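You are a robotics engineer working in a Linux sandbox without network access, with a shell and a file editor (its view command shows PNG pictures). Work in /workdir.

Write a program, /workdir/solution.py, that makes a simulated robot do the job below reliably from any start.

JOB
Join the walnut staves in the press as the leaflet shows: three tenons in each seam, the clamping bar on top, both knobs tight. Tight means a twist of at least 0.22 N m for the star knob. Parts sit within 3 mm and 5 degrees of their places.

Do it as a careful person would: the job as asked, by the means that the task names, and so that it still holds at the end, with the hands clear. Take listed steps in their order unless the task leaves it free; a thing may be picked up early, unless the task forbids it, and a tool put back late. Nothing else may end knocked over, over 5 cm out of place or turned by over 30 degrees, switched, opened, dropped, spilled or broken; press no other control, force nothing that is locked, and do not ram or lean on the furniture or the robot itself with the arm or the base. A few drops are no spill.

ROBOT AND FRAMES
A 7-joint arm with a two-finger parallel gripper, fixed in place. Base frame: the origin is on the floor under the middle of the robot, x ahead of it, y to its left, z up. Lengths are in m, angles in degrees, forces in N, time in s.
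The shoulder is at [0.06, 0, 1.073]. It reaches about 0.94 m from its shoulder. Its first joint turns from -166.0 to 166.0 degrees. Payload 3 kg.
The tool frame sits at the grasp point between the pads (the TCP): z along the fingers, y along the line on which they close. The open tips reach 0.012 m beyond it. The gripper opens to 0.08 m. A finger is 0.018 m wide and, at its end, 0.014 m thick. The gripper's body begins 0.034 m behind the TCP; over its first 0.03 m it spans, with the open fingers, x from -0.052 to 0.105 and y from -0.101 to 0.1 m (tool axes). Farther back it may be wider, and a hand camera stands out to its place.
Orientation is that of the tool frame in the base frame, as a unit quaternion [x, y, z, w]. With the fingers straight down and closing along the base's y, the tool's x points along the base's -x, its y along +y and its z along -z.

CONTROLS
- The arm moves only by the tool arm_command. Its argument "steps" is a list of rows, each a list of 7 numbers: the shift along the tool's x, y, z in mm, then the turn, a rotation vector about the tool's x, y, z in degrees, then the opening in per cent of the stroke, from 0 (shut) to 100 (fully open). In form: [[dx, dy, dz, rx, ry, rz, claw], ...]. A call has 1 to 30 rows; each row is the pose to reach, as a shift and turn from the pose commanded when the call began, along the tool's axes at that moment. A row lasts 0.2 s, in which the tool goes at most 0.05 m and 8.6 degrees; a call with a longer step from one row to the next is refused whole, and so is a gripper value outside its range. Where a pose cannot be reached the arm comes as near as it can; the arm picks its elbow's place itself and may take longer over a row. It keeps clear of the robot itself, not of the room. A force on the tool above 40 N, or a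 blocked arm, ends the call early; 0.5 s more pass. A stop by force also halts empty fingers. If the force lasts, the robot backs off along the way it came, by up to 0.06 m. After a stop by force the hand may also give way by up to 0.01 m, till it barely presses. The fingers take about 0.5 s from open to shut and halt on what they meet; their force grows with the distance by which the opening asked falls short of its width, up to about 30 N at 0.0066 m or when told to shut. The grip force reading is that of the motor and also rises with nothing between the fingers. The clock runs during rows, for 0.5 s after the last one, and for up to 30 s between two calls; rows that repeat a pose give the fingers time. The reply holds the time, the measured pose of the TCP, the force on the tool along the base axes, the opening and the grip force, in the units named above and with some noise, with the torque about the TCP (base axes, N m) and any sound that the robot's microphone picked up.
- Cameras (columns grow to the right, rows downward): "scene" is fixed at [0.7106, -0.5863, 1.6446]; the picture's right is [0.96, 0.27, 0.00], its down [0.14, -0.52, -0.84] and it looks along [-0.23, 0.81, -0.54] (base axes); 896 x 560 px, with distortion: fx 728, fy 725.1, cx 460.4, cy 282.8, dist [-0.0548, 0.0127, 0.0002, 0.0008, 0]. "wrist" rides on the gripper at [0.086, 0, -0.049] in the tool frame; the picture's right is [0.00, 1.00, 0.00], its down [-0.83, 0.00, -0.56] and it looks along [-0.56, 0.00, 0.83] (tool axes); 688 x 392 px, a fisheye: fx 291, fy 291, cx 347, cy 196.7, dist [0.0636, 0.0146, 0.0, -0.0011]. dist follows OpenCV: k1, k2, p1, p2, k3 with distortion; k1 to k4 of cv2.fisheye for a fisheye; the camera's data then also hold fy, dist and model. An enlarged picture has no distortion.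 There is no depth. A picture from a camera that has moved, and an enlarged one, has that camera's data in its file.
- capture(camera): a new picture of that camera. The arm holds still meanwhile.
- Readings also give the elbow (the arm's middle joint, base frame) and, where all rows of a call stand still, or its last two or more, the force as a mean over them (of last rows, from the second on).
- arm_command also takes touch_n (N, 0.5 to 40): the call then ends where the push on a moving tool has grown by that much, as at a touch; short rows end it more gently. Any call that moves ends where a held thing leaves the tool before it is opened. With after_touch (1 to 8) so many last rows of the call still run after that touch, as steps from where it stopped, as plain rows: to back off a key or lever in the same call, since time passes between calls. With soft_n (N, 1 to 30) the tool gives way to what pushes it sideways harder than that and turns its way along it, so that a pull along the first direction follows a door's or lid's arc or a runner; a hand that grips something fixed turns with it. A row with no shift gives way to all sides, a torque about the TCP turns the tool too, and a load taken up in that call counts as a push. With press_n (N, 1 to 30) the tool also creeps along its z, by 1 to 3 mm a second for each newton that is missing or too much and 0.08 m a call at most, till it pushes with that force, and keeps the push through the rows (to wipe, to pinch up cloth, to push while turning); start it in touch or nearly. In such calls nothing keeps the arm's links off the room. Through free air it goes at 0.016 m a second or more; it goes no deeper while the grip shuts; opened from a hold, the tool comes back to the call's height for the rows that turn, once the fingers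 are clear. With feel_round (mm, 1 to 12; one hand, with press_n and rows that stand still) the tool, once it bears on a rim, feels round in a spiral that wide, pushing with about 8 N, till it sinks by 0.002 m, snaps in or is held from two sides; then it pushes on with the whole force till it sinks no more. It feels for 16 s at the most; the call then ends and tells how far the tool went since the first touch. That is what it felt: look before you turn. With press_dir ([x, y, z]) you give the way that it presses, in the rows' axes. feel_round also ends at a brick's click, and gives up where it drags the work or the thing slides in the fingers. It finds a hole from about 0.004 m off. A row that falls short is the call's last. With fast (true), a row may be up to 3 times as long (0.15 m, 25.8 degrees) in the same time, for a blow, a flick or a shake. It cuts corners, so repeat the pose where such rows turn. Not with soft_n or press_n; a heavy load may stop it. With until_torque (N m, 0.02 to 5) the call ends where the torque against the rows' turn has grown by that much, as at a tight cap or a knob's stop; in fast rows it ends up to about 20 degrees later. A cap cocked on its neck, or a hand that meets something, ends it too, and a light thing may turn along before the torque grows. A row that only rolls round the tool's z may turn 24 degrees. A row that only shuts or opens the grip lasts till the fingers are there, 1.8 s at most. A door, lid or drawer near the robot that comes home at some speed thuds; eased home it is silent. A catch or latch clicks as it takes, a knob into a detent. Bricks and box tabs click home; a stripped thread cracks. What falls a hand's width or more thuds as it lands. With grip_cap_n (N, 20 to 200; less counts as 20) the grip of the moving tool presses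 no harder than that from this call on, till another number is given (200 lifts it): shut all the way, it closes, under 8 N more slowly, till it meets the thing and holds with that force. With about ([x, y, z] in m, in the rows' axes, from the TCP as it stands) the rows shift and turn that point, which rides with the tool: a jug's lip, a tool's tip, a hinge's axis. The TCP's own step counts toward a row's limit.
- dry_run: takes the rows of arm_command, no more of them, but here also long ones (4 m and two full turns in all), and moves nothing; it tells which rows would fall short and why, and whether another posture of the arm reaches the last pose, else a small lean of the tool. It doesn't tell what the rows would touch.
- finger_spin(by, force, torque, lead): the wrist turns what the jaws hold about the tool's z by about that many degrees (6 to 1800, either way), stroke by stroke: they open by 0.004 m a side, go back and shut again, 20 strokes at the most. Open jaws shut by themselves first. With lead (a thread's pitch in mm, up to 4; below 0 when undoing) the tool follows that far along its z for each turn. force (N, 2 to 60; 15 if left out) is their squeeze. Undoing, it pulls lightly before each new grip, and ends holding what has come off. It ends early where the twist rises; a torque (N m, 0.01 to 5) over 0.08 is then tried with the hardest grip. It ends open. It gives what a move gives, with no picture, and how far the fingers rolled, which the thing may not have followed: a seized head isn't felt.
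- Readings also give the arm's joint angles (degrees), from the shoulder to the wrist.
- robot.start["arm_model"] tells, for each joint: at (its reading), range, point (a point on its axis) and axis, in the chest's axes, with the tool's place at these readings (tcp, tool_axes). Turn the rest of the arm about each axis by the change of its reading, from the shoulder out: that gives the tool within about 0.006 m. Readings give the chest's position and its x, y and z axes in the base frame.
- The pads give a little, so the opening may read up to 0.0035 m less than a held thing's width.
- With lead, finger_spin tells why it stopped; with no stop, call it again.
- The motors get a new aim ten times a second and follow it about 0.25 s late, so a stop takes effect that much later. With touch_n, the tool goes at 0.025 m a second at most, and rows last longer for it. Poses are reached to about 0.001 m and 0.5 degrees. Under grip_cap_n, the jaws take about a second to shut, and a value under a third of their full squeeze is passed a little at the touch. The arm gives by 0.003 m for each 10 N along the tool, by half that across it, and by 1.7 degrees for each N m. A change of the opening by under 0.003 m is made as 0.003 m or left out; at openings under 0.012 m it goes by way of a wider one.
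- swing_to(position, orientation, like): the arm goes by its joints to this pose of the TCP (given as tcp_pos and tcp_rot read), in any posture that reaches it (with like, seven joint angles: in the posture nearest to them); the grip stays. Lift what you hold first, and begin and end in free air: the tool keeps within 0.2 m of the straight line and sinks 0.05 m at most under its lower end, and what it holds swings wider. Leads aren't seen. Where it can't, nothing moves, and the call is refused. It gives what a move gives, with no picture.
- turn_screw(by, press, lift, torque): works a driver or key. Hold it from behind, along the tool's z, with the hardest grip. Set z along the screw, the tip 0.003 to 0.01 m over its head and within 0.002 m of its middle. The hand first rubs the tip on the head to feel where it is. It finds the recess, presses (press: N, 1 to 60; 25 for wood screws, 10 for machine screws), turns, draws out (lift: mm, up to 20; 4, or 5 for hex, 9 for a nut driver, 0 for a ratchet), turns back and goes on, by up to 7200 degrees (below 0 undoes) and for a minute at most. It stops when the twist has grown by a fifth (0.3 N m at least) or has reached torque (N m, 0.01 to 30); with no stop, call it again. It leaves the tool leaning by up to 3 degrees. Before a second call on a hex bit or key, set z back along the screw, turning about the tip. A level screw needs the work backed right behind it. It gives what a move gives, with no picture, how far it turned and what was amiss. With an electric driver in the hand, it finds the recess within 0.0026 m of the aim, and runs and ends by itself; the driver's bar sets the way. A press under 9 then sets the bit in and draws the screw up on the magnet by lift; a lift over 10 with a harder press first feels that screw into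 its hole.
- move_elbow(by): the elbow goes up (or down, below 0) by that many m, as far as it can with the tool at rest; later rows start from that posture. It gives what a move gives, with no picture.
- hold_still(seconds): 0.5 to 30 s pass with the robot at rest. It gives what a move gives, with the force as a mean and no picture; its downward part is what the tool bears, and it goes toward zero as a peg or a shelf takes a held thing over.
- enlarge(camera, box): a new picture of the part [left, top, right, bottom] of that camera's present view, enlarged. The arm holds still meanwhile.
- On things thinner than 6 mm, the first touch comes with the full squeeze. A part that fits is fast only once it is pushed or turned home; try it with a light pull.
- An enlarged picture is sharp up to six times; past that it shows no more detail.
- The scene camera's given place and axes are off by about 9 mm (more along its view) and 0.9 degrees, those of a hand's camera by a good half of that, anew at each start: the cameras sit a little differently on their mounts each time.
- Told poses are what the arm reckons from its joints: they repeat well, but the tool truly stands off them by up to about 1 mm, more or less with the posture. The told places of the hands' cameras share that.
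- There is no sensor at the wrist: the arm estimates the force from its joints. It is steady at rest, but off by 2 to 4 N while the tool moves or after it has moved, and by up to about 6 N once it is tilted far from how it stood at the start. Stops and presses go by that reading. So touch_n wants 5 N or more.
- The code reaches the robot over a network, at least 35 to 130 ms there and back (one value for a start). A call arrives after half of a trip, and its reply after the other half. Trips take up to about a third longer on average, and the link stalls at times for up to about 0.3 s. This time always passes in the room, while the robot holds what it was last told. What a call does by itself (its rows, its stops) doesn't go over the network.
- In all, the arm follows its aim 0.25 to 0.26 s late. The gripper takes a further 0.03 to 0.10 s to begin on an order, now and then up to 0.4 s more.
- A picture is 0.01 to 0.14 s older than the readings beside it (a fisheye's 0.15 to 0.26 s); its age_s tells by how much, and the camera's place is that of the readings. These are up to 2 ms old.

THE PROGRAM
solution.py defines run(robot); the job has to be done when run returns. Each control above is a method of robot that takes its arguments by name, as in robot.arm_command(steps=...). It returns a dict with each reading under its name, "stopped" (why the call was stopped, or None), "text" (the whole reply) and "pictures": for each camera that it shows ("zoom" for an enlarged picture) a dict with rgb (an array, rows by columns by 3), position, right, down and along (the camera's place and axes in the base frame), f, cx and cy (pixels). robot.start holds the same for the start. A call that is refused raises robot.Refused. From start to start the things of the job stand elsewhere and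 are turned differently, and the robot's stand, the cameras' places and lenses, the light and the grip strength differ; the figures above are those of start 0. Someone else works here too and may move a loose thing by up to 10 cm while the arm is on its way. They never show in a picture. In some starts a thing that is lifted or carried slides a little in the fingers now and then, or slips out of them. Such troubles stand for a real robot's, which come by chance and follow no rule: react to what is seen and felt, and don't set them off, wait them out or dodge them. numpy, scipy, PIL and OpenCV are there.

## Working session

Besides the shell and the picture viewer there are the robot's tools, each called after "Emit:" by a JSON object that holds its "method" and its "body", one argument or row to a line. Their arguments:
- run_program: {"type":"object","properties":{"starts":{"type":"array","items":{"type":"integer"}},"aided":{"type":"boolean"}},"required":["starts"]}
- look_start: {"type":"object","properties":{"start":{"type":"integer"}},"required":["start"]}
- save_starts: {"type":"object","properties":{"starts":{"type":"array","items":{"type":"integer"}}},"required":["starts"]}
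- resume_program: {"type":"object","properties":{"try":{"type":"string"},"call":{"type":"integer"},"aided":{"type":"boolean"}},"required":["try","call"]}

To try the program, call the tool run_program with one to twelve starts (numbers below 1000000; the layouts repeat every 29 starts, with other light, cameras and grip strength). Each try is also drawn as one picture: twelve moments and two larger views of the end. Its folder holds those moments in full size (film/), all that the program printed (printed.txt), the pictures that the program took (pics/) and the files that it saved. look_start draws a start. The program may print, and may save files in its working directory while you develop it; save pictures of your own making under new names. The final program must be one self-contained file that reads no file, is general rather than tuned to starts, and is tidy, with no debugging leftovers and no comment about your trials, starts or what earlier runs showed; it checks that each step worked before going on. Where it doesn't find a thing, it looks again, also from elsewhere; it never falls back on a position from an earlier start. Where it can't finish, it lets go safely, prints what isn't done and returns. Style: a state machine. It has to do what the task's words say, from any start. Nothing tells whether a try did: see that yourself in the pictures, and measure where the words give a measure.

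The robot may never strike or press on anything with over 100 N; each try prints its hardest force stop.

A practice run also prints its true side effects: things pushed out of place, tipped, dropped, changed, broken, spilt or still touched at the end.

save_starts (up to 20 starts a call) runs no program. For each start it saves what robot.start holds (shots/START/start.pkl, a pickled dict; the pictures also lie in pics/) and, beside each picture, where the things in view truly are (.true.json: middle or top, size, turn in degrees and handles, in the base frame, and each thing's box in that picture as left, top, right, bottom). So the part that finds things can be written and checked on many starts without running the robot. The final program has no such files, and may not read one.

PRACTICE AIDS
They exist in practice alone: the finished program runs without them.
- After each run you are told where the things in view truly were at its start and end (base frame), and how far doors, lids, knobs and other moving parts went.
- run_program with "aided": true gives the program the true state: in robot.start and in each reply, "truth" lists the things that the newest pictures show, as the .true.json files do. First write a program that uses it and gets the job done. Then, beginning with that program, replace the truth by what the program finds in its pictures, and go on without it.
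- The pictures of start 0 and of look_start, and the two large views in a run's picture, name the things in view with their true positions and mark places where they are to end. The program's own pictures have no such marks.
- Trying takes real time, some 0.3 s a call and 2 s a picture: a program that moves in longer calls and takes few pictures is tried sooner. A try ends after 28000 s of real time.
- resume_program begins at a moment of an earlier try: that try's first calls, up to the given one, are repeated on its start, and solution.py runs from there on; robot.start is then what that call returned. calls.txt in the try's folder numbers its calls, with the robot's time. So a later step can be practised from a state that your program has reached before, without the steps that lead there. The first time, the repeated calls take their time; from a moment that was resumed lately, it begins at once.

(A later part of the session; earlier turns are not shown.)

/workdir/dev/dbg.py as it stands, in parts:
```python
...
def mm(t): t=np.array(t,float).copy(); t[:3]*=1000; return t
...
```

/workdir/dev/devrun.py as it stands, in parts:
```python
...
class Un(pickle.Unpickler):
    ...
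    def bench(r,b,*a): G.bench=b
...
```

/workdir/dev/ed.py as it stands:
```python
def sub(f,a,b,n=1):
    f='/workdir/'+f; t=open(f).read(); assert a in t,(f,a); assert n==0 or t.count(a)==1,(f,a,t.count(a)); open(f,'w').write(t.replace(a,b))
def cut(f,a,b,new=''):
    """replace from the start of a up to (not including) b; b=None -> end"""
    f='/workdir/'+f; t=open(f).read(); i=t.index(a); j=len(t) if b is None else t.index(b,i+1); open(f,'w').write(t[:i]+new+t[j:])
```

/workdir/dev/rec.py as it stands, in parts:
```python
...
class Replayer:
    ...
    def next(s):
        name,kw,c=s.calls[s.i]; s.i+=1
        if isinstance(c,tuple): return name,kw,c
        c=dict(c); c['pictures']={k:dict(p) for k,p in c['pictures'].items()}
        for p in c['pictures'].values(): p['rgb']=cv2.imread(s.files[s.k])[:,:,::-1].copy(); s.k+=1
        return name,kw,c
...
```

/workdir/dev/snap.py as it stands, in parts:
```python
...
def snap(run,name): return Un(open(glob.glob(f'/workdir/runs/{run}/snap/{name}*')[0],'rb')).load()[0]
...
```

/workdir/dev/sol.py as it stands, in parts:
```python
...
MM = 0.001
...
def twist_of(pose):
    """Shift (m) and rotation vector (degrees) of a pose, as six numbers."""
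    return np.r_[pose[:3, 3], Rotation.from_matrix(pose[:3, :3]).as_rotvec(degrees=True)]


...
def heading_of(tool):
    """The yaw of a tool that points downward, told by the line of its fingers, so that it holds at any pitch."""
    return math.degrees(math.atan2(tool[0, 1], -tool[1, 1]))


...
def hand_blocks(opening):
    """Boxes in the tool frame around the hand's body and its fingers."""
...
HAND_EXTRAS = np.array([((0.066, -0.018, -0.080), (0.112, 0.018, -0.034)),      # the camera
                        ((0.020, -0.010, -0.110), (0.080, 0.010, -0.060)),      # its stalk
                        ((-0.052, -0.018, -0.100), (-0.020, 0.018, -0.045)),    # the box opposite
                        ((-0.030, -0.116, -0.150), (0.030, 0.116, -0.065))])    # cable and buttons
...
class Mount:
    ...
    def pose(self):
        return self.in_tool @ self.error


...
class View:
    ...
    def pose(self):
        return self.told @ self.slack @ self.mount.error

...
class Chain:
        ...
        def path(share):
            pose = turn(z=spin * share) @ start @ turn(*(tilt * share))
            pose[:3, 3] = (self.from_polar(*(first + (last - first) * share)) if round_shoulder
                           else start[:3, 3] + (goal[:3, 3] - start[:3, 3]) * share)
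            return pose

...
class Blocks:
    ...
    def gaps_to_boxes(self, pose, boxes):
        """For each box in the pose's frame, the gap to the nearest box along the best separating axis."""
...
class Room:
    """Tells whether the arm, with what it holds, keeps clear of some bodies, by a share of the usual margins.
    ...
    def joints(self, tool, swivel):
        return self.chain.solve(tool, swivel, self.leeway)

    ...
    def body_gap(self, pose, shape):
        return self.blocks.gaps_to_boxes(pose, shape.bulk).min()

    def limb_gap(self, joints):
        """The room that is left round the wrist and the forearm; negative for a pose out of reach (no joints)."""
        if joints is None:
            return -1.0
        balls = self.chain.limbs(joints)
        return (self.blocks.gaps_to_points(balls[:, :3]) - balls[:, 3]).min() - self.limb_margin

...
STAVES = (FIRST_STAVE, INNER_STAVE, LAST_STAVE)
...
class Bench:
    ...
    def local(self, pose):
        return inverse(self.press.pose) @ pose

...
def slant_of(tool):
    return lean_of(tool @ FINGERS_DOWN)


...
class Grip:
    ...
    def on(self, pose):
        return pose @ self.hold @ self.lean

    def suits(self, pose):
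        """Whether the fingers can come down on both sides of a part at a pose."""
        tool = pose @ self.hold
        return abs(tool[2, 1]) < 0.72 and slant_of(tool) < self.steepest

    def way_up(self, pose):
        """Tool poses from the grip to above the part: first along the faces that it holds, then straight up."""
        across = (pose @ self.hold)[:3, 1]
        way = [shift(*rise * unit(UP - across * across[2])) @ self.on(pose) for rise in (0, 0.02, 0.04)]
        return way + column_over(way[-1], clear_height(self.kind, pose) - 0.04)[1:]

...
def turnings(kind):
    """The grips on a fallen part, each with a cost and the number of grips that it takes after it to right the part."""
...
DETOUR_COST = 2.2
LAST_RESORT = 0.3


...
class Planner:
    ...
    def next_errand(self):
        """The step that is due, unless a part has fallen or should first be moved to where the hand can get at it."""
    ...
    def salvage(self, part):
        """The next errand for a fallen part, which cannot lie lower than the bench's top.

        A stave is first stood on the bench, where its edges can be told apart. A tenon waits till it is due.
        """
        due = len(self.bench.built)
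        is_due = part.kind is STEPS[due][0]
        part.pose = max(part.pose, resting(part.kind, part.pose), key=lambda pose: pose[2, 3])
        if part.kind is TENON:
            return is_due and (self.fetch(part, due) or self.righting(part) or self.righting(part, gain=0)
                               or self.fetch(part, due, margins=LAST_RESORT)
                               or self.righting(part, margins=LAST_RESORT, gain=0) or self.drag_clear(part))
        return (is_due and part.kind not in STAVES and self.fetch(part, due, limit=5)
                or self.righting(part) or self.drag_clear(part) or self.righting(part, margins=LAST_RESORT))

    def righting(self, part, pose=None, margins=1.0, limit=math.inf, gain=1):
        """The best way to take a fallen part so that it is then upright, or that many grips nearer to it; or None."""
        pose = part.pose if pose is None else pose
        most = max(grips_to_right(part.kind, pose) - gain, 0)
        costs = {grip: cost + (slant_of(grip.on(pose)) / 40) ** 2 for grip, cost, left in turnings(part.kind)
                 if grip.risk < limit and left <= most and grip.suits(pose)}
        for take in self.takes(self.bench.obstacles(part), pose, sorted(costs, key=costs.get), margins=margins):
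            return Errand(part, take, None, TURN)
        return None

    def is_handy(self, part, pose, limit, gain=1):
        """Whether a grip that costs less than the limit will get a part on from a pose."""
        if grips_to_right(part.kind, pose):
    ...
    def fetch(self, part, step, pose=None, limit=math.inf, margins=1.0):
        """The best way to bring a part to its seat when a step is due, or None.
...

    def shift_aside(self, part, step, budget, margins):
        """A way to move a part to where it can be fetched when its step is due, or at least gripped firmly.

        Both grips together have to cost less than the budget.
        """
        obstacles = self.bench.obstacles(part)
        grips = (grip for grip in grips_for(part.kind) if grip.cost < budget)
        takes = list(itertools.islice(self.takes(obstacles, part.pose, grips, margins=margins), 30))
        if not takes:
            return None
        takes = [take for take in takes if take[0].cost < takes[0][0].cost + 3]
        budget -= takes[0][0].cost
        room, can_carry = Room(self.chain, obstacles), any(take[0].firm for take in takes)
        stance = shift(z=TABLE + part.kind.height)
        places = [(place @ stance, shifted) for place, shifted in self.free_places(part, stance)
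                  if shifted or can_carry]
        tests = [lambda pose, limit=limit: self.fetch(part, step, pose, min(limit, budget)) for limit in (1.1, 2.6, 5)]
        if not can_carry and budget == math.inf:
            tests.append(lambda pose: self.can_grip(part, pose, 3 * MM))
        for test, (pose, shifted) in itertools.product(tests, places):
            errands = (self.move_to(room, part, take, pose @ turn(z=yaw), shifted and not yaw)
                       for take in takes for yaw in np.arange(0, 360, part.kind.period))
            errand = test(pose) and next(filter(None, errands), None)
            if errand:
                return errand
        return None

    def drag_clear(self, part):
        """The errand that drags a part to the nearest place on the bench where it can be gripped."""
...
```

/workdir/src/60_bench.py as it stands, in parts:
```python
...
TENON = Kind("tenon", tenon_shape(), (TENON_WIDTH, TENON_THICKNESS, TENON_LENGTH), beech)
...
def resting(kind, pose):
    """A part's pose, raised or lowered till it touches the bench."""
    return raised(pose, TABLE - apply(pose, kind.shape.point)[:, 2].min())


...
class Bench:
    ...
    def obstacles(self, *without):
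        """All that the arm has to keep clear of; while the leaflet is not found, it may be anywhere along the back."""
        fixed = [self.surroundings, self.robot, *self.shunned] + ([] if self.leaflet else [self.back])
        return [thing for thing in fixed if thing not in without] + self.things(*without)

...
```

```bash
cd /workdir && cat > dev/t_right.py <<'EOF'
from snap import *
def show(e): return e and (e.way, round(slant_of(e.grip.on(e.part.pose))), e.grip.cost, e.swivel)
for name in ('410', '432', '456', '478', '501', '523', '546'):
    job = snap('047_start192', name + '_choose')
    pl, b = job.planner, job.bench
    part = [p for p in b.loose if p.sightings][0]
    part.pose = max(part.pose, resting(part.kind, part.pose), key=lambda pose: pose[2, 3])
    room = Room(pl.chain, b.obstacles(part))
    for grip, cost, left in turnings(TENON):
        if left == 0 and grip.suits(part.pose) and grip.opening > 0.033 and abs(heading_of(grip.on(part.pose)) + 90) < 20:
            tool = grip.on(part.pose)
            gaps = room.blocks.gaps_to_boxes(tool, np.vstack([hand_blocks(grip.opening), HAND_EXTRAS]))
            print(name, np.round(mm(gaps), 1), 'limb', [round(room.limb_gap(room.joints(t, 0)) / MM, 1) for t in grip.way_up(part.pose)[:3]], show(pl.righting(part)), show(pl.righting(part, margins=0.6)))
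EOF
python3 dev/t_right.py; grep -n "shunned" src/*.py; grep -n "def obstacles" -A14 src/60_bench.py; grep -n "def survey" -A52 src/75_look.py
```

```text
410 [ 2.6  2.1 21.6  0.   0.   0.   0.   0.   0.   0.1  0. ] limb [np.float64(73.5), np.float64(69.1), np.float64(63.9)] None ('turn', 22, 1.0, 0.0)
432 [ 3.2  2.1 21.6  0.   0.   0.   0.   0.   0.   0.1  0. ] limb [np.float64(73.5), np.float64(69.2), np.float64(63.9)] None ('turn', 22, 1.0, 0.0)
456 [ 2.8  2.1 21.6  0.   0.   0.   0.   0.   0.   0.1  0. ] limb [np.float64(73.4), np.float64(69.2), np.float64(63.9)] None ('turn', 22, 1.0, 0.0)
478 [ 2.8  2.1 21.6  0.   0.   0.   0.   0.   0.   0.1  0. ] limb [np.float64(73.1), np.float64(69.2), np.float64(64.0)] None ('turn', 22, 1.0, 0.0)
501 [ 2.7  2.1 21.6  0.   0.   0.   0.   0.   0.   0.1  0. ] limb [np.float64(73.7), np.float64(69.1), np.float64(63.8)] None ('turn', 22, 1.0, 0.0)
523 [ 3.   2.1 21.6  0.   0.   0.   0.   0.   0.   0.1  0. ] limb [np.float64(73.7), np.float64(69.0), np.float64(63.8)] None ('turn', 22, 1.0, 0.0)
546 [ 2.8  2.1 21.6  0.   0.   0.   0.   0.   0.   0.1  0. ] limb [np.float64(73.6), np.float64(69.1), np.float64(63.8)] None ('turn', 22, 1.0, 0.0)
src/60_bench.py:301:        self.loose, self.built, self.shunned = [], [], []
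src/60_bench.py:309:        fixed = [self.surroundings, self.robot, *self.shunned] + ([] if self.leaflet else [self.back])
src/60_bench.py:352:        self.shunned.append(part)
src/80_job.py:55:        self.bench.shunned.clear()
src/80_job.py:159:            self.bench.shunned.append(Body(part.shape, goal))
307:    def obstacles(self, *without):
308-        """All that the arm has to keep clear of; while the leaflet is not found, it may be anywhere along the back."""
309-        fixed = [self.surroundings, self.robot, *self.shunned] + ([] if self.leaflet else [self.back])
310-        return [thing for thing in fixed if thing not in without] + self.things(*without)
311-
312-    def in_view(self, *without):
313-        """All that may hide something from a camera."""
314-        return self.things(*without) + [part for part in [self.held] if part not in (None, *without)]
315-
316-    def lookalikes(self, kind):
317-        """The known things that have a kind of part's colour, or pictures of it."""
318-        alike = [thing for thing in self.things(self.press, self.leaflet) if thing.kind.material is kind.material]
319-        return alike + [self.leaflet or self.back] + ([self.press] if kind.material is maple else [])
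320-
321-    def missing(self):
73:    def survey(self):
74-        """Checks all loose things against new pictures and finds the missing ones, from other sides if need be."""
75-        bench, views = self.bench, []
76-        for back, aslant, slants in SURVEY_PASSES:
77-            spots = [bench.press.pose @ shift(along, back, -PRESS_HEIGHT) for along in np.linspace(-0.42, 0.42, 5)]
78-            for spot in spots[::1 if bench.local(self.arm.pose)[0, 3] < 0 else -1]:
79-                yaws = self.outward(spot[:3, 3], aslant, aslant / 2, 0)
80-                for station in itertools.islice(self.stations(spot[:3, 3], (0.55, 0.65), yaws, slants), 1):
81-                    views.append(self.view_from(station, box_points(spot, (0.22, 0.25, 0.03))))
82-            self.eyes.mount.grey = prevailing_grey(views)
83-            self.find_leaflet(views)
84-            self.sort_staves(self.take_stock(views), views)
85-            if bench.rack:
86-                self.inspect_rack()
87-            for kind in bench.missing():
88-                if sum(count for other, count in bench.missing().items() if other.material is kind.material) < 3:
89-                    self.look_for_fallen(kind, views)
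90-            if not bench.missing():
91-                return
92-
93-    def find_leaflet(self, views):
94-        """The leaflet leans at the back of the bench, where the hand has to keep clear of it."""
95-        bench, trials = self.bench, []
96-        if bench.leaflet and agreement(bench.leaflet, views, bench.in_view(bench.leaflet), tolerance=2 * MM)[0] > 0.5:
97-            return
98-        shape = leaflet_shape()
99-        for along in np.arange(-0.42, 0.43, 0.035):
100-            leaflet = Body(shape, bench.press.pose @ shift(along) @ LEAFLET_LINE)
101-            near = sorted(views, key=lambda view: -view.sees(apply(leaflet.pose, shape.point)).sum())[:2]
102-            search(leaflet, near, (12 * MM, 4 * MM, 7 * MM, 0.2, 1.5, 0.9))
103-            refine({leaflet: (leaflet.pose.copy(), (20 * MM,) * 3 + (1.0, 3.0, 3.0))}, near, reaches=(5 * MM, 3 * MM))
104-            trials.append((agreement(leaflet, near, tolerance=2 * MM)[0], leaflet))
105-        share, leaflet = max(trials, key=lambda trial: trial[0])
106-        bench.leaflet = leaflet if share > 0.5 else None
107-
108-    def take_stock(self, views):
109-        """Checks and completes the parts that stand on the bench. Gives the new staves, of kinds yet unknown."""
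110-        bench = self.bench
111-        for part in (*bench.loose, bench.rack):
112-            if not part or part.kind is TENON or part.sightings:
113-                continue
114-            others = bench.in_view(part)
115-            in_sight = agreement(part, views, others)[1] > 0.2 * len(part.shape.point)
116-            if in_sight and fit_standing(part, views, others, doubt=2 * MM, tolerance=1 * MM) < GOOD_FIT:
117-                bench.forget(part)
118-        missing, area = bench.missing(), (bench.press.pose @ shift(0, 0.06), (0.62, 0.33))
119-        staves = find_parts(LAST_STAVE, sum(missing[kind] for kind in STAVES), views, *area, bench.in_view())
120-        bench.loose += staves
121-        if not bench.rack:
122-            bench.rack = next(iter(find_parts(RACK, 1, views, *area, bench.in_view())), None)
123-        for kind in (BAR, KNOB):
124-            bench.loose += find_parts(kind, missing[kind], views, *area, bench.in_view())
125-        return staves
```

```bash
cd /workdir && sed -n 160,194p src/75_look.py; sed -n 152,217p src/60_bench.py; W=150 dev/lg 047_start205 420 9999 'DROP|TROUBLE|errand|fallen|heard: [^N]|deliver turn|survey'; sed -n 321,356p src/60_bench.py
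```

```text
        middle = bench.rack.pose[:3, 3]
        stations = self.stations(middle, (0.26, 0.36, 0.46), self.outward(middle, 0, 40, -40), (18, 28, 8, 40))
        views = [self.view_from(station, bench.rack.outline(0.02)) for station in itertools.islice(stations, 1)]
        pose = bench.rack.pose
        bench.forget(bench.rack)
        for yaw in (0, 90):
            rack = Part(RACK, pose @ turn(z=yaw))
            tenons = [Part(TENON, rack.pose @ slot) for slot in RACK_SLOTS]
            trials.append((fit_standing(rack, views, bench.in_view() + tenons), rack))
        quality, rack = max(trials, key=lambda trial: trial[0])
        if quality > GOOD_FIT:
            tenons = [Part(TENON, rack.pose @ slot) for slot in RACK_SLOTS]
            bench.rack = rack
            bench.loose += tenons
            for tenon in tenons:
                others = bench.in_view(tenon)
                if (colour_share(tenon, views, others) < 0.6
                        or fit_standing(tenon, views, others, doubt=0.7 * MM, tolerance=0.4 * MM) < GOOD_FIT):
                    bench.forget(tenon)

    def look_for_fallen(self, kind, views):
        """Takes a close look at the largest patches of a part's colour that nothing known explains."""
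        bench, spots = self.bench, []
        for view in views:
            for outline in patches(view, kind.material, bench.lookalikes(kind))[:4]:
                spot = view.surface_at(outline.mean(axis=0), bench.things()) + SPOT_HEIGHT * UP
                area = cv2.contourArea(outline) / view.scale(spot) ** 2
                if bench.on_top(spot) and area > 0.4 * kind.length * kind.width:
                    spots.append((area, spot))
        spots = [spot for _, spot in sorted(spots, key=lambda pair: -pair[0])]
        for _ in range(3):
            if not spots or self.look_at(kind, spots[0]):
                return
            spots = [spot for spot in spots if np.linalg.norm(spot - spots[0]) > kind.shape.radius + 0.015]

    colours = [sample(colour_image(view, part.kind.material), view.pixels(points[None]))[0] for view in views]
    shares = np.concatenate([colour[view.sees(points, others)] for colour, view in zip(colours, views)])
    return shares.mean() if len(shares) else 0.0


def find_parts(kind, count, views, frame, half, known):
    """Up to count parts of a kind that stand on the bench within half of the frame, the clearest first."""
    top = TABLE + kind.height
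    plan = Plan(views, kind.material, frame, half, (top - 0.5 * kind.height, top))
    for body in known:
        plan.blank(body)
    found = []
    for _ in range(count):
        trials = []
        poses = plan.rectangles(kind.length, kind.width, 4, kind.period)
        for doubt, pose in itertools.product((4 * MM, 11 * MM) if kind.is_long else (4 * MM,), poses):
            part = Part(kind, pose)
            quality = fit_standing(part, views, [*known, *found], doubt, 1 * MM)
            trials.append((1.0 if kind is KNOB else quality, part))
            if trials[-1][0] > 0.85:
                break
        quality, part = max(trials, key=lambda trial: trial[0], default=(0, None))
        if quality < (SURE_FIT if kind.is_long else GOOD_FIT):
            break
        found.append(part)
        plan.blank(part)
    return found


def silhouette(kind, view, spot, known):
    """The outline pixels of what has a kind of part's colour near a spot."""
    reach = (kind.shape.radius + 0.015) * view.scale(spot)
    near = [outline for outline in patches(view, kind.material, known)
            if np.linalg.norm(outline.mean(axis=0) - view.pixels(spot)) < reach]
    return [pixel for outline in near if cv2.contourArea(outline) > 0.2 * cv2.contourArea(near[0]) for pixel in outline]


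def poses_by_silhouette(kind, spot, views, known):
    """Poses at which a part near a spot would have the silhouettes that the views show in its colour."""
    ways, points = circle(1.0, 16).T, apply(inverse(kind.centre), kind.shape.point[::2])
    outlines = [silhouette(kind, view, spot, known) for view in views]
    if not all(outlines):
        return
    extents = [(np.array(outline) @ ways).max(axis=0) for outline in outlines]
    scales = [view.scale(spot) * MM for view in views]

    def misfit(twist, start):
        placed = apply(start @ from_twist(twist), points)
        return np.concatenate([((view.pixels(placed) @ ways).max(axis=0) - extent) / scale
                               for view, extent, scale in zip(views, extents, scales)])

    for tilt in ((0, 0), (45, 0), (90, 0), (0, 45), (0, 90), *([(135, 0), (180, 0)] if kind is KNOB else [])):
        starts = [upright(*spot, yaw) @ turn(*tilt) for yaw in range(0, 360, 30)]
        fits = [least_squares(misfit, np.zeros(6), x_scale=[MM] * 3 + [3] * 3, loss="soft_l1", max_nfev=20,
                              args=[start]) for start in starts]
        start, fit = min(zip(starts, fits), key=lambda pair: pair[1].cost)
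        yield start @ from_twist(fit.x) @ inverse(kind.centre)


def poses_at_rest(kind, spot, views, others):
    """Poses at which a small part that rests on a face, on the level at a spot, matches the edges in the views."""
    level = spot[2] - SPOT_HEIGHT if spot[2] > TABLE + 2 * SPOT_HEIGHT else TABLE
    for tilt, yaw in itertools.product((0, 180 if kind is KNOB else 90), np.arange(0, kind.period, 15)):
        on_bench = resting(kind, upright(*spot, yaw) @ turn(x=tilt) @ inverse(kind.centre))
        part = Part(kind, raised(on_bench, level - TABLE))
        for size in (1.0, 0.3):
[436 901s] errand seat tenon Face at [39.7 159.2 22.1 0 0 -88.2] lean0 o0 slant0 l0 sw0 m1.0 cost0.0 -> [-100 0 131.2 0 0 0]
[452 935s] errand seat tenon Face at [401.2 26.9 35.1 0.1 -0.2 3.4] lean0 o0 slant0 l0 sw0 m1.0 cost0.0 -> [0 0 131.2 0 0 0]
[470 974s] errand seat tenon Face at [399.6 74.9 35.3 0.1 -0.2 3.2] lean0 o0 slant0 l0 sw0 m1.0 cost0.0 -> [100 0 131.2 0 0 180]
[481 1001s] DROP tenon [237.2 -133.5 137.2 6.1 -6.5 -95.9] 1
[482 1002s] stop: heard: thud F [-0.1, 0.7, -2.1] w 0.037 at [237.6 -134.8 135.1]
[486 1011s] TROUBLE carry the tenon has left the fingers
[488 1015s] survey
[515 1058s] fallen tenon [186.8 -144.3 6.7] None
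[522 1076s] fallen tenon [122.6 -154.6 7.1] None
[529 1093s] fallen tenon [254.1 -150.4 -13.9] (array([271.5, -162.2, -15.1, 83.5, 43 , 47.5]), 90, (0.94))
[529 1093s] errand seat tenon Face at [446.3 -17.7 35 0.1 -0.3 4.3] lean0 o0 slant0 l0 sw0 m1.0 cost0.0 -> [100 0 131.2 0 0 180]
[548 1142s] survey
[569 1175s] errand seat inner stave Face at [278.3 9.9 38.4 -0.3 0 88.2] lean0 o36 slant0 l0 sw50 m1.0 cost1.0 -> [0 0 168 0 0 0]
    def missing(self):
        """The parts that are still needed, and neither on the bench nor in the hand."""
        needed = collections.Counter(kind for kind, _ in STEPS[len(self.built):])
        return needed - collections.Counter(part.kind for part in (*self.loose, self.held) if part)

    def sort_outer_staves(self, views):
        """An outer stave that stands upside down has been taken for the other one."""
        for seen, kind in itertools.permutations((FIRST_STAVE, LAST_STAVE)):
            staves = [part for part in self.loose if part.kind is seen]
            if self.missing()[kind] and len(staves) > len(self.turns().get(seen, ())):
                self.forget(staves[-1])
                self.loose.append(Part(kind, staves[-1].pose @ kind.turned_over, views))

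    def in_rack(self, part):
        return (part.kind is TENON and self.rack is not None and lean_of(part.pose) < 10
                and min(np.linalg.norm((self.rack.pose @ slot - part.pose)[:3, 3]) for slot in RACK_SLOTS) < 0.012)

    def is_inside_press(self, point):
        return Blocks([(self.press.pose, self.press.shape.solids)]).gaps_to_points(point[None])[0] == 0

    def has_dropped_home(self, part):
        """Whether a fallen part is the one that is due and sits in its seat. A knob has yet to take its thread."""
        kind, place = STEPS[len(self.built)]
        pose = inverse(place) @ self.local(part.pose)
        in_seat = np.linalg.norm(pose[:3, 3]) < 2.5 * MM and abs(pose[0, 0]) * pose[2, 2] > 0.99
        return in_seat and part.kind is kind and kind is not KNOB

    def forget(self, part):
        """Strikes off a thing that is not where it was, but keeps clear of its place. The rack goes with its tenons."""
        gone = [other for other in self.loose if other is part or part is self.rack and self.in_rack(other)]
        self.loose = [other for other in self.loose if other not in gone]
        self.shunned.append(part)
        if part is self.rack:
            self.rack = None

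    def take(self, part, tool):
```

```bash
cd /workdir && cat > /tmp/e.py <<'EOF'
import sys; sys.path.insert(0, 'dev')
from ed import *
cut('src/70_plan.py', '''        if part.kind is TENON:
            return is_due and (self.fetch(part, due) or''', '''    def righting(self''', '''        if part.kind is TENON:
            return is_due and (self.fetch(part, due) or self.righting(part) or self.righting(part, margins=TIGHT)
                               or self.righting(part, gain=0) or self.fetch(part, due, margins=LAST_RESORT)
                               or self.righting(part, margins=LAST_RESORT, gain=0) or self.drag_clear(part)
                               or self.make_room(part))
        return (is_due and part.kind not in STAVES and self.fetch(part, due, limit=5)
                or self.righting(part) or self.righting(part, margins=TIGHT) or self.drag_clear(part)
                or self.righting(part, margins=LAST_RESORT) or self.make_room(part))

    def make_room(self, fallen):
        """The errand that takes the nearest standing part away from a fallen one that it hems in; or None."""
        around, turns = Room(self.chain, [fallen]), self.bench.turns()
        gaps = {part: around.body_gap(part.pose, part.shape) for part in self.bench.loose
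                if part.kind in turns and part.kind is not TENON and not part.sightings}
        errands = (self.shift_aside(part, turns[part.kind][0], math.inf, 1.0, around)
                   for part in sorted(gaps, key=gaps.get) if gaps[part] < HAND_ROOM)
        return next(filter(None, errands), None)

''')
sub('src/70_plan.py', 'LAST_RESORT = 0.3\n', 'TIGHT, LAST_RESORT = 0.6, 0.3\nHAND_ROOM = 0.07\n')
sub('src/70_plan.py', 'def shift_aside(self, part, step, budget, margins):', 'def shift_aside(self, part, step, budget, margins, shun=None):')
sub('src/70_plan.py', '''        Both grips together have to cost less than the budget.
''', '''        Both grips together have to cost less than the budget. What is in the room to shun is left room for the hand.
''')
sub('src/70_plan.py', '''                  if shifted or can_carry]
''', '''                  if (shifted or can_carry) and (not shun or shun.body_gap(place @ stance, part.shape) > 1.2 * HAND_ROOM)]
''')
EOF
python3 /tmp/e.py && ./build.sh && awk 'length>120' dev/sol.py; cat > dev/t_room.py <<'EOF'
from snap import *
import time
for run, name in (('047_start196', '154_choose'), ('047_start205', '529_choose'), ('047_start192', '410_choose')):
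    job = snap(run, name); b = job.bench; b.shunned.clear(); t = time.time()
    e = job.planner.next_errand()
    print(run, e.way, e.part.kind.name, np.round(mm(twist_of(b.local(e.part.pose)))), e.goal is not None and np.round(mm(twist_of(b.local(e.goal)))), e.grip.cost, round(time.time() - t, 1))
EOF
python3 dev/t_room.py
```

```text
                  if (shifted or can_carry) and (not shun or shun.body_gap(place @ stance, part.shape) > 1.2 * HAND_ROOM)]
047_start196 carry knob [ 144. -173.    5.    0.    0.  -25.] [  44. -173.    5.    0.    0.  -25.] 0.0 2.2
047_start205 carry bar [  38. -145.    4.   -0.    0.  177.] [119. 190.   4.   0.   0.   0.] 0.0 2.1
047_start192 turn tenon [  97. -140.  -14.   69.   69.   69.] False 1.0 0.0
```

```bash
cd /workdir && ls && wc -l src/*.py && awk 'length>120 {print FILENAME": "FNR}' src/*.py && grep -n "shun" src/*.py && df -h . | tail -1
```

```text
build.sh
dev
pics
runs
shots
solution.py
src
start0
view
    19 src/00_head.py
    83 src/10_geometry.py
    99 src/20_shapes.py
   134 src/25_parts.py
   306 src/30_vision.py
   261 src/40_arm.py
    84 src/45_room.py
    42 src/50_eyes.py
   106 src/55_find.py
   399 src/60_bench.py
   162 src/65_grips.py
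   360 src/70_plan.py
   317 src/75_look.py
   423 src/80_job.py
  2795 total
src/70_plan.py: 209
src/60_bench.py:301:        self.loose, self.built, self.shunned = [], [], []
src/60_bench.py:309:        fixed = [self.surroundings, self.robot, *self.shunned] + ([] if self.leaflet else [self.back])
src/60_bench.py:352:        self.shunned.append(part)
src/70_plan.py:194:    def shift_aside(self, part, step, budget, margins, shun=None):
src/70_plan.py:197:        Both grips together have to cost less than the budget. What is in the room to shun is left room for the hand.
src/70_plan.py:209:                  if (shifted or can_carry) and (not shun or shun.body_gap(place @ stance, part.shape) > 1.2 * HAND_ROOM)]
src/80_job.py:55:        self.bench.shunned.clear()
src/80_job.py:159:            self.bench.shunned.append(Body(part.shape, goal))
/dev/vda        252G   36G   46G  44% /
```

```bash
cd /workdir && cat src/70_plan.py
```

```text
# ---------------------------------------------------------------- choosing errands, places and routes

SEAT_DEPTH = {FIRST_STAVE: CHEEK_HEIGHT, INNER_STAVE: TENON_OUT, LAST_STAVE: TENON_OUT, TENON: TENON_LENGTH - TENON_OUT,
              BAR: ROD_HEIGHT - 4 * STAVE_HEIGHT, KNOB: KNOB_CATCH}
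HOVER, SLIDE_LIFT = 8 * MM, 2 * MM
LOWEST_LEVEL, SMALL_LOAD_LEVEL = TABLE + 0.153, TABLE + 0.115
LANES = (-0.135, -0.17, -0.21)
KNOB_START_ROLL, SPIN_ROLL = -140.0, -110.0
KNOB_CLEAR = 0.052
DETOUR_COST = 2.2
TIGHT, LAST_RESORT = 0.6, 0.3
HAND_ROOM = 0.07


class Errand:
    """A part, the grip, swivel and margins with which it is taken, and the pose that it is to have, if that is settled.

    It goes to its seat in the press, is carried, slid or dragged to a better place on the bench, or is turned upright.
    """

    def __init__(self, part, take, goal, way):
        self.part, self.goal, self.way = part, goal, way
        self.grip, self.swivel, self.margins = take


SEAT, CARRY, SLIDE, DRAG, TURN = "seat", "carry", "slide", "drag", "turn"


class Planner:
    def __init__(self, chain, bench):
        self.chain, self.bench = chain, bench
        self.failed = []

    def has_failed(self, tool):
        """Whether two grips have already failed at about this pose of the tool."""
        gaps = [np.abs(tool - other) for other in self.failed]
        return sum(gap[:3, 3].max() < 2 * MM and gap.max() < 0.04 for gap in gaps) > 1

    def next_errand(self):
        """The step that is due, unless a part has fallen or should first be moved to where the hand can get at it."""
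        bench, due = self.bench, len(self.bench.built)
        errand = next(filter(None, (self.salvage(part) for part in bench.loose if part.sightings)), None)
        if errand:
            return errand
        standing = [part for part in bench.loose if not part.sightings]
        for kind, steps in sorted(bench.turns().items(), key=lambda item: -item[1][0]):
            parts = [part for part in standing if part.kind is kind and kind is not TENON]
            for part, step in zip(sorted(parts, key=lambda part: -self.cost(part, steps[-1])), steps):
                budget = self.cost(part, step) - DETOUR_COST
                errand = self.shift_aside(part, step, budget, 1.0)
                if not errand and budget == math.inf:
                    errand = self.shift_aside(part, step, budget, LAST_RESORT) or self.drag_clear(part)
                if errand:
                    return errand
        kind = STEPS[due][0]
        last = bench.turns()[kind][-1]
        for margins in (1.0, LAST_RESORT):
            errands = [errand for part in standing
                       if part.kind is kind and (errand := self.fetch(part, due, margins=margins))]
            if errands:
                return min(errands, key=lambda errand: errand.grip.cost - 0.9 * min(self.cost(errand.part, last), 30))
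        return None

    def salvage(self, part):
        """The next errand for a fallen part, which cannot lie lower than the bench's top.

        A stave is first stood on the bench, where its edges can be told apart. A tenon waits till it is due.
        """
        due = len(self.bench.built)
        is_due = part.kind is STEPS[due][0]
        part.pose = max(part.pose, resting(part.kind, part.pose), key=lambda pose: pose[2, 3])
        if part.kind is TENON:
            return is_due and (self.fetch(part, due) or self.righting(part) or self.righting(part, margins=TIGHT)
                               or self.righting(part, gain=0) or self.fetch(part, due, margins=LAST_RESORT)
                               or self.righting(part, margins=LAST_RESORT, gain=0) or self.drag_clear(part)
                               or self.make_room(part))
        return (is_due and part.kind not in STAVES and self.fetch(part, due, limit=5)
                or self.righting(part) or self.righting(part, margins=TIGHT) or self.drag_clear(part)
                or self.righting(part, margins=LAST_RESORT) or self.make_room(part))

    def make_room(self, fallen):
        """The errand that takes the nearest standing part away from a fallen one that it hems in; or None."""
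        around, turns = Room(self.chain, [fallen]), self.bench.turns()
        gaps = {part: around.body_gap(part.pose, part.shape) for part in self.bench.loose
                if part.kind in turns and part.kind is not TENON and not part.sightings}
        errands = (self.shift_aside(part, turns[part.kind][0], math.inf, 1.0, around)
                   for part in sorted(gaps, key=gaps.get) if gaps[part] < HAND_ROOM)
        return next(filter(None, errands), None)

    def righting(self, part, pose=None, margins=1.0, limit=math.inf, gain=1):
        """The best way to take a fallen part so that it is then upright, or that many grips nearer to it; or None."""
        pose = part.pose if pose is None else pose
        most = max(grips_to_right(part.kind, pose) - gain, 0)
        costs = {grip: cost + (slant_of(grip.on(pose)) / 40) ** 2 for grip, cost, left in turnings(part.kind)
                 if grip.risk < limit and left <= most and grip.suits(pose)}
        for take in self.takes(self.bench.obstacles(part), pose, sorted(costs, key=costs.get), margins=margins):
            return Errand(part, take, None, TURN)
        return None

    def is_handy(self, part, pose, limit, gain=1):
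        """Whether a grip that costs less than the limit will get a part on from a pose."""
        if grips_to_right(part.kind, pose):
            return self.righting(part, pose, limit=limit, gain=gain)
        return self.fetch(part, self.bench.turns()[part.kind][0], right_way_up(part.kind, pose), limit)

    def can_grip(self, part, pose, gap=0.5 * MM):
        """Whether a part that stands at a pose can be gripped firmly as the bench now is."""
        firm = (grip for grip in grips_for(part.kind) if grip.firm and grip.cost < 8)
        return any(self.takes(self.bench.obstacles(part), pose, firm, gap))

    def cost(self, part, step, pose=None, limit=math.inf):
        errand = self.fetch(part, step, pose, limit)
        return errand.grip.cost if errand else math.inf

    def takes(self, obstacles, pose, grips, gap=0.5 * MM, margins=1.0):
        """The grips with which a part at a pose can be reached and lifted, each with a swivel and the margins."""
        room = Room(self.chain, obstacles, margins)
        bearers = self.bench.surroundings, self.bench.rack
        beside = Room(self.chain, [body for body in obstacles if body not in bearers])
        for grip in grips:
            tool, shape = grip.on(pose), grip.kind.shape
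            if (self.chain.may_reach(tool) and grip.suits(pose) and room.hand_gap(tool, grip.opening) >= gap
                    and not self.has_failed(tool)):
                way = grip.way_up(pose)
                swivel = room.swivel_for(way, grip.opening, gap=gap)
                least = min(beside.body_gap(pose, shape), 0.0) - 2 * MM
                if (swivel is not None and beside.body_gap(tool @ inverse(grip.hold), shape) > least
                        and self.hub(room, way[-1], LOWEST_LEVEL, (swivel, swivel), grip.opening, None) is not None):
                    yield grip, swivel, margins

    def still_takes(self, errand):
        """Whether an errand's grip still has room, now that its part has been measured from close by."""
        part, grip = errand.part, errand.grip
        room = Room(self.chain, self.bench.obstacles(part), errand.margins, LEEWAY / 2)
        return room.admits(grip.way_up(part.pose)[:3], grip.opening, gap=-1 * MM, swivel=errand.swivel)

    def spin_grip(self, knob):
        """The tool pose and the swivel for a grip across the lobes of a knob on its rod, with room for long strokes."""
        room, hold = Room(self.chain, self.bench.obstacles(knob)), grips_for(KNOB)[0].hold
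        tools = [upright(*knob.pose[:3, 3], yaw_of(knob.pose) + yaw) @ hold for yaw in range(0, 360, 60)]
        tool = min(tools, key=lambda tool: abs(self.chain.roll(tool) - SPIN_ROLL))
        return tool, room.swivel_for([tool], KNOB_CLEAR) or 0.0

    def seat_for(self, room, step, hold, width, near, gap=2 * MM):
        """A seat and a swivel for a part that is held in the given way; of several, the one with the least turning."""
        kind, place = STEPS[step]
        if kind is KNOB and slant_of(hold) > 4:
            return None
        wanted = KNOB_START_ROLL if kind is KNOB else self.chain.roll(near)
        seats = [self.bench.press.pose @ place @ turn(z=yaw) for yaw in range(0, 360, 30 if kind is KNOB else 180)]
        for seat in sorted(seats, key=lambda seat: abs(self.chain.roll(seat @ hold) - wanted)):
            swivel = room.swivel_for(column_over(seat @ hold, SEAT_DEPTH[kind] + HOVER), width + 0.014, gap=gap)
            if swivel is not None:
                return seat, swivel
        return None

    def fetch(self, part, step, pose=None, limit=math.inf, margins=1.0):
        """The best way to bring a part to its seat when a step is due, or None.

        A later step and a new pose have to leave more room.
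        """
        gap = 0.5 * MM + 2 * MM * (step > len(self.bench.built)) + 2.5 * MM * (pose is not None)
        pose = part.pose if pose is None else pose
        obstacles = self.bench.foreseen(step, part)
        room, seats = Room(self.chain, obstacles), {}
        grips = (grip for grip in grips_for(part.kind) if grip.firm and grip.cost < limit)
        for take in self.takes(obstacles, pose, grips, gap, margins):
            grip = take[0]
            key = grip.hold.tobytes()
            if key not in seats:
                seats[key] = self.seat_for(room, step, grip.hold, grip.width, grip.on(pose))
            if seats[key]:
                return Errand(part, take, seats[key][0], SEAT)
        return None

    def free_places(self, part, stance):
        """Places on the bench with room for a part in a stance, each with whether it is a mere shift.

        Those that are near the part and far from the bench's edge come first.
        """
        bench, here = self.bench, upright(*part.middle()[:2, 3], 0, yaw_of(part.pose))
        places = [(far, bench.press.pose @ turn(z=way) @ shift(far) @ turn(z=-way) @ bench.local(here), True)
                  for far in np.arange(0.02, 0.15, 0.02) for way in range(0, 360, 30)]
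        for x, y, yaw in itertools.product(np.arange(-0.52, 0.53, 0.04), np.arange(-0.2, 0.2, 0.03), (0, 90)):
            place = at_height(bench.press.pose @ upright(x, y, 0, yaw), 0)
            places.append((0.15 + np.linalg.norm(place[:3, 3] - here[:3, 3]), place, False))
        room = Room(self.chain, bench.obstacles(part, bench.surroundings))
        spare = 0.01 if abs(stance[2, 2]) > 0.99 else 0.05
        places.sort(key=lambda entry: entry[0] + 6 * max(0.0, LANES[0] - 0.01 - bench.local(entry[1])[1, 3]))
        return [(place, shifted) for _, place, shifted in places
                if bench.on_top(Part(part.kind, place @ stance).outline(), 1.5 * spare)
                and room.body_gap(place @ stance, part.shape) > spare]

    def shift_aside(self, part, step, budget, margins, shun=None):
        """A way to move a part to where it can be fetched when its step is due, or at least gripped firmly.

        Both grips together have to cost less than the budget. What is in the room to shun is left room for the hand.
        """
        obstacles = self.bench.obstacles(part)
        grips = (grip for grip in grips_for(part.kind) if grip.cost < budget)
        takes = list(itertools.islice(self.takes(obstacles, part.pose, grips, margins=margins), 30))
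        if not takes:
            return None
        takes = [take for take in takes if take[0].cost < takes[0][0].cost + 3]
        budget -= takes[0][0].cost
        room, can_carry = Room(self.chain, obstacles), any(take[0].firm for take in takes)
        stance = shift(z=TABLE + part.kind.height)
        places = [(place @ stance, shifted) for place, shifted in self.free_places(part, stance)
                  if (shifted or can_carry) and (not shun or shun.body_gap(place @ stance, part.shape) > 1.2 * HAND_ROOM)]
        tests = [lambda pose, limit=limit: self.fetch(part, step, pose, min(limit, budget)) for limit in (1.1, 2.6, 5)]
        if not can_carry and budget == math.inf:
            tests.append(lambda pose: self.can_grip(part, pose, 3 * MM))
        for test, (pose, shifted) in itertools.product(tests, places):
            errands = (self.move_to(room, part, take, pose @ turn(z=yaw), shifted and not yaw)
                       for take in takes for yaw in np.arange(0, 360, part.kind.period))
            errand = test(pose) and next(filter(None, errands), None)
            if errand:
                return errand
        return None

    def drag_clear(self, part):
        """The errand that drags a part to the nearest place on the bench where it can be gripped."""
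        bench, kind = self.bench, part.kind
        obstacles = bench.obstacles(part)
        room, beside = Room(self.chain, obstacles), Room(self.chain, bench.obstacles(part, bench.surroundings))
        choices = itertools.product(both_ways(0.2, 0.4) if kind.is_long else [0], (0, 15, 30, -12), range(0, 360, 15))
        grips = sorted((TipGrip(part, *choice) for choice in choices), key=lambda grip: grip.cost)
        takes = list(itertools.islice(self.takes(obstacles, part.pose, grips, margins=LAST_RESORT), 24))
        least = min(beside.body_gap(raised(part.pose, 2 * MM), kind.shape), 2 * MM) - 1.5 * MM
        hemmed_in = kind.is_long and not part.sightings and not self.can_grip(part, part.pose)
        for far, way in itertools.product(np.arange(0.02, 0.45, 0.02) if takes else (), range(0, 360, 15)):
            way = bench.press.pose[:3, :3] @ turn(z=way)[:3, 0]
            moves = [shift(*share * far * way) for share in np.linspace(0, 1, 2 + int(far / 0.01))]
            landed = resting(kind, moves[-1] @ part.pose)
            if (bench.on_top(Part(kind, landed).outline(), 0.03) and beside.body_gap(landed, kind.shape) > 0.01
                    and all(beside.body_gap(raised(move @ part.pose, 2 * MM), kind.shape) > least for move in moves)
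                    and (self.can_grip(part, landed, 3 * MM) if hemmed_in
                         else self.is_handy(part, landed, 4, gain=kind is not TENON))):
                for take in takes:
                    if room.admits([move @ take[0].on(part.pose) for move in moves], 0.0, gap=-2 * MM, swivel=take[1]):
                        return Errand(part, take, moves[-1] @ part.pose, DRAG)
        return None

    def move_to(self, room, part, take, pose, shifted):
        """The errand that slides or carries a part to a pose, if there is room for it."""
        grip, swivel, _ = take
        column = column_over(pose @ grip.hold, LOOK_HEIGHT[part.kind])
        if shifted and not grip.firm and room.admits(column, grip.opening, swivel=swivel):
            way = straight(raised(grip.on(part.pose), SLIDE_LIFT), raised(column[0], SLIDE_LIFT), 0.015)
            beside = Room(self.chain, self.bench.obstacles(part, self.bench.surroundings))
            least = min(beside.body_gap(part.pose, part.shape), 3 * MM) - 1 * MM
            if (room.admits(way, grip.width, swivel=swivel)
                    and all(beside.body_gap(tool @ inverse(grip.hold), part.shape) > least for tool in way)):
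                return Errand(part, take, pose, SLIDE)
        if grip.firm and room.swivel_for(column, grip.opening) is not None:
            return Errand(part, take, pose, CARRY)
        return None

    def delivery(self, errand, arm):
        """Brings an errand's goal into line with how its part truly lies in the hand, and gives the route to above it.

        A part that cannot be seated so goes to a free place, if possible to one from which it is easily taken.
        """
        part, width = errand.part, errand.grip.width
        room, hold = Room(self.chain, self.bench.obstacles(), leeway=LEEWAY / 2), inverse(part.pose)
        if errand.way == SEAT:
            seating = self.seat_for(room, len(self.bench.built), hold, width, arm.pose, gap=0.0)
            errand.goal, swivel = seating or (None, None)
            route = seating and self.route(arm, raised(errand.goal @ hold, SEAT_DEPTH[part.kind] + 2 * HOVER), swivel)
            if route:
                return route
            errand.way, errand.goal = CARRY, None
        planned, others = [errand.goal] * (errand.goal is not None), self.resting_places(errand, arm.pose, room)
        for pose in itertools.islice(itertools.chain(planned, others), 100):
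            column = column_over(pose @ hold, clear_height(part.kind, pose))
            swivel = room.swivel_for(column, width + 0.014, gap=-0.5 * MM)
            route = swivel is not None and self.route(arm, raised(pose @ hold, 0.04), swivel)
            if route:
                errand.goal = pose
                return route
        raise Trouble(f"there is no place for the {part.kind.name}")

    def resting_places(self, errand, near, room):
        """Poses on the bench in which the held part can be let go: by the best stance, the handiest and the nearest."""
        part, opening, hold = errand.part, errand.grip.width + 0.014, inverse(errand.part.pose)
        for _, stance, settled in stances_for(part.kind, hold, opening):
            places = self.free_places(Part(part.kind, near @ part.pose), stance)
            for limit, (place, _) in itertools.product((1.3, 6, None), places):
                turned = [place @ turn(z=yaw) for yaw in range(0, 360, 60 if part.kind is KNOB else 180)]
                for place in sorted(turned, key=lambda place: abs(self.chain.roll(place @ stance @ hold) + 45)):
                    if (room.admits([place @ stance @ hold], opening, gap=-0.5 * MM)
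                            and (limit is None or self.is_handy(part, place @ settled, limit))):
                        yield place @ stance

    def route(self, arm, goal, swivel=0.0):
        """The lowest route to a goal in free air, or None. A hand that is nearer level than upright goes by the joints.

        A small part may go lower than the rest, so that it does not bounce off the bench if it falls.
        """
        room, load = Room(self.chain, self.bench.obstacles(), leeway=LEEWAY), self.bench.held
        ends, swivels, opening = (arm.pose, goal), (arm.swivel, swivel), max(arm.opening, arm.width)
        hang = 0.03 if load is None else max(tool[2, 3] - apply(tool, load.outline())[:, 2].min() for tool in ends)
        rod_top, heights = self.bench.press.pose[2, 3] + ROD_HEIGHT, [tool[2, 3] for tool in ends]
        lowest, over_all = max(min(heights), LOWEST_LEVEL), max(*heights, rod_top + KNOB_HEIGHT + 0.015 + hang)
        levels = list(np.linspace(lowest, over_all, 1 + math.ceil((over_all - lowest) / 0.06)))
        if load and not load.kind.is_long and min(heights) < SMALL_LOAD_LEVEL:
            levels.insert(0, SMALL_LOAD_LEVEL)
        for gap, level in itertools.product((0.012, 0.004) if max(map(slant_of, ends)) < 50 else (), levels):
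            hubs = [self.hub(room, tool, level, (aside, 0.0), opening, load) for tool, aside in zip(ends, swivels)]
            poses = all(hub is not None for hub in hubs) and self.across(room, hubs, opening, gap)
            if poses:
                return Route(hubs[0], poses, [], goal, swivel)
        for level in np.arange(lowest, over_all + 0.2, 0.05):
            hubs = [self.hub(room, tool, level, (aside, aside), opening, load) for tool, aside in zip(ends, swivels)]
            postures = (all(hub is not None for hub in hubs)
                        and self.by_joints(room, *map(room.joints, hubs, swivels), opening))
            if postures:
                return Route(hubs[0], [], postures, goal, swivel)
        return None

    def hub(self, room, pose, level, swivels, opening, load):
        """The place at a level or higher, above a pose or near that, which can be reached from it in a straight line.

        The first swivel is kept on the way, the second one is taken there.
        """
        bearing, distance, height = self.chain.polar(pose[:3, 3])
        least = min(0.0, room.hand_gap(pose, opening), room.limb_gap(room.joints(pose, swivels[0])),
                    0.0 if load is None else room.body_gap(pose @ load.pose, load.shape)) - 1 * MM
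        hub = pose.copy()
        for nearer in sorted(np.arange(-0.1, 0.25, 0.02), key=abs):
            hub[:3, 3] = self.chain.from_polar(bearing, distance - nearer, max(level, height))
            if (room.admits([hub], opening, load, max(least, -0.01), swivels[1])
                    and room.admits(straight(pose, hub), opening, load, least, swivels[0])):
                return hub
        return None

    def across(self, room, hubs, opening, gap):
        """The poses of a free way between two hubs, straight or through a lane in front of the press.

        The hand turns on the way, or where it enters the lane if that keeps it farther from the bench's edge.
        """
        away, ways = self.bench.press.pose[:3, 1], [hubs]
        for lane in LANES:
            entry, end = (shift(*away * min(lane - self.bench.local(hub)[1, 3], 0)) @ hub for hub in hubs)
            ways += [[hubs[0], entry, *turned, end, hubs[1]] for turned in ([], [shift(*(entry - end)[:3, 3]) @ end])]
        for way in ways:
            poses = [pose for leg in itertools.pairwise(way) for pose in self.chain.sweep(*leg)]
            spare = [min(np.linalg.norm(pose[:2, 3] - hub[:2, 3]) for hub in hubs) for pose in poses]
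            if room.admits(poses, opening, self.bench.held, np.minimum(0.15 * np.array(spare), gap) - 1 * MM):
                return poses
        return None

    def by_joints(self, room, first, last, opening):
        """The postures of a free way from one to another, on which the shoulder raises the arm as far as need be."""
        shares = np.linspace(0, 1, 1 + 5 * max(3, math.ceil(np.abs(last - first).max() / 25)))[:, None]
        for rise in (0, 12, 24, 36, 48):
            postures = first + (last - first) * shares - rise * np.sin(np.pi * shares) * np.eye(7)[1]
            if all(room.fits_posture(joints, opening, self.bench.held, 0.012) for joints in postures):
                return list(postures[::5])
        return None
```

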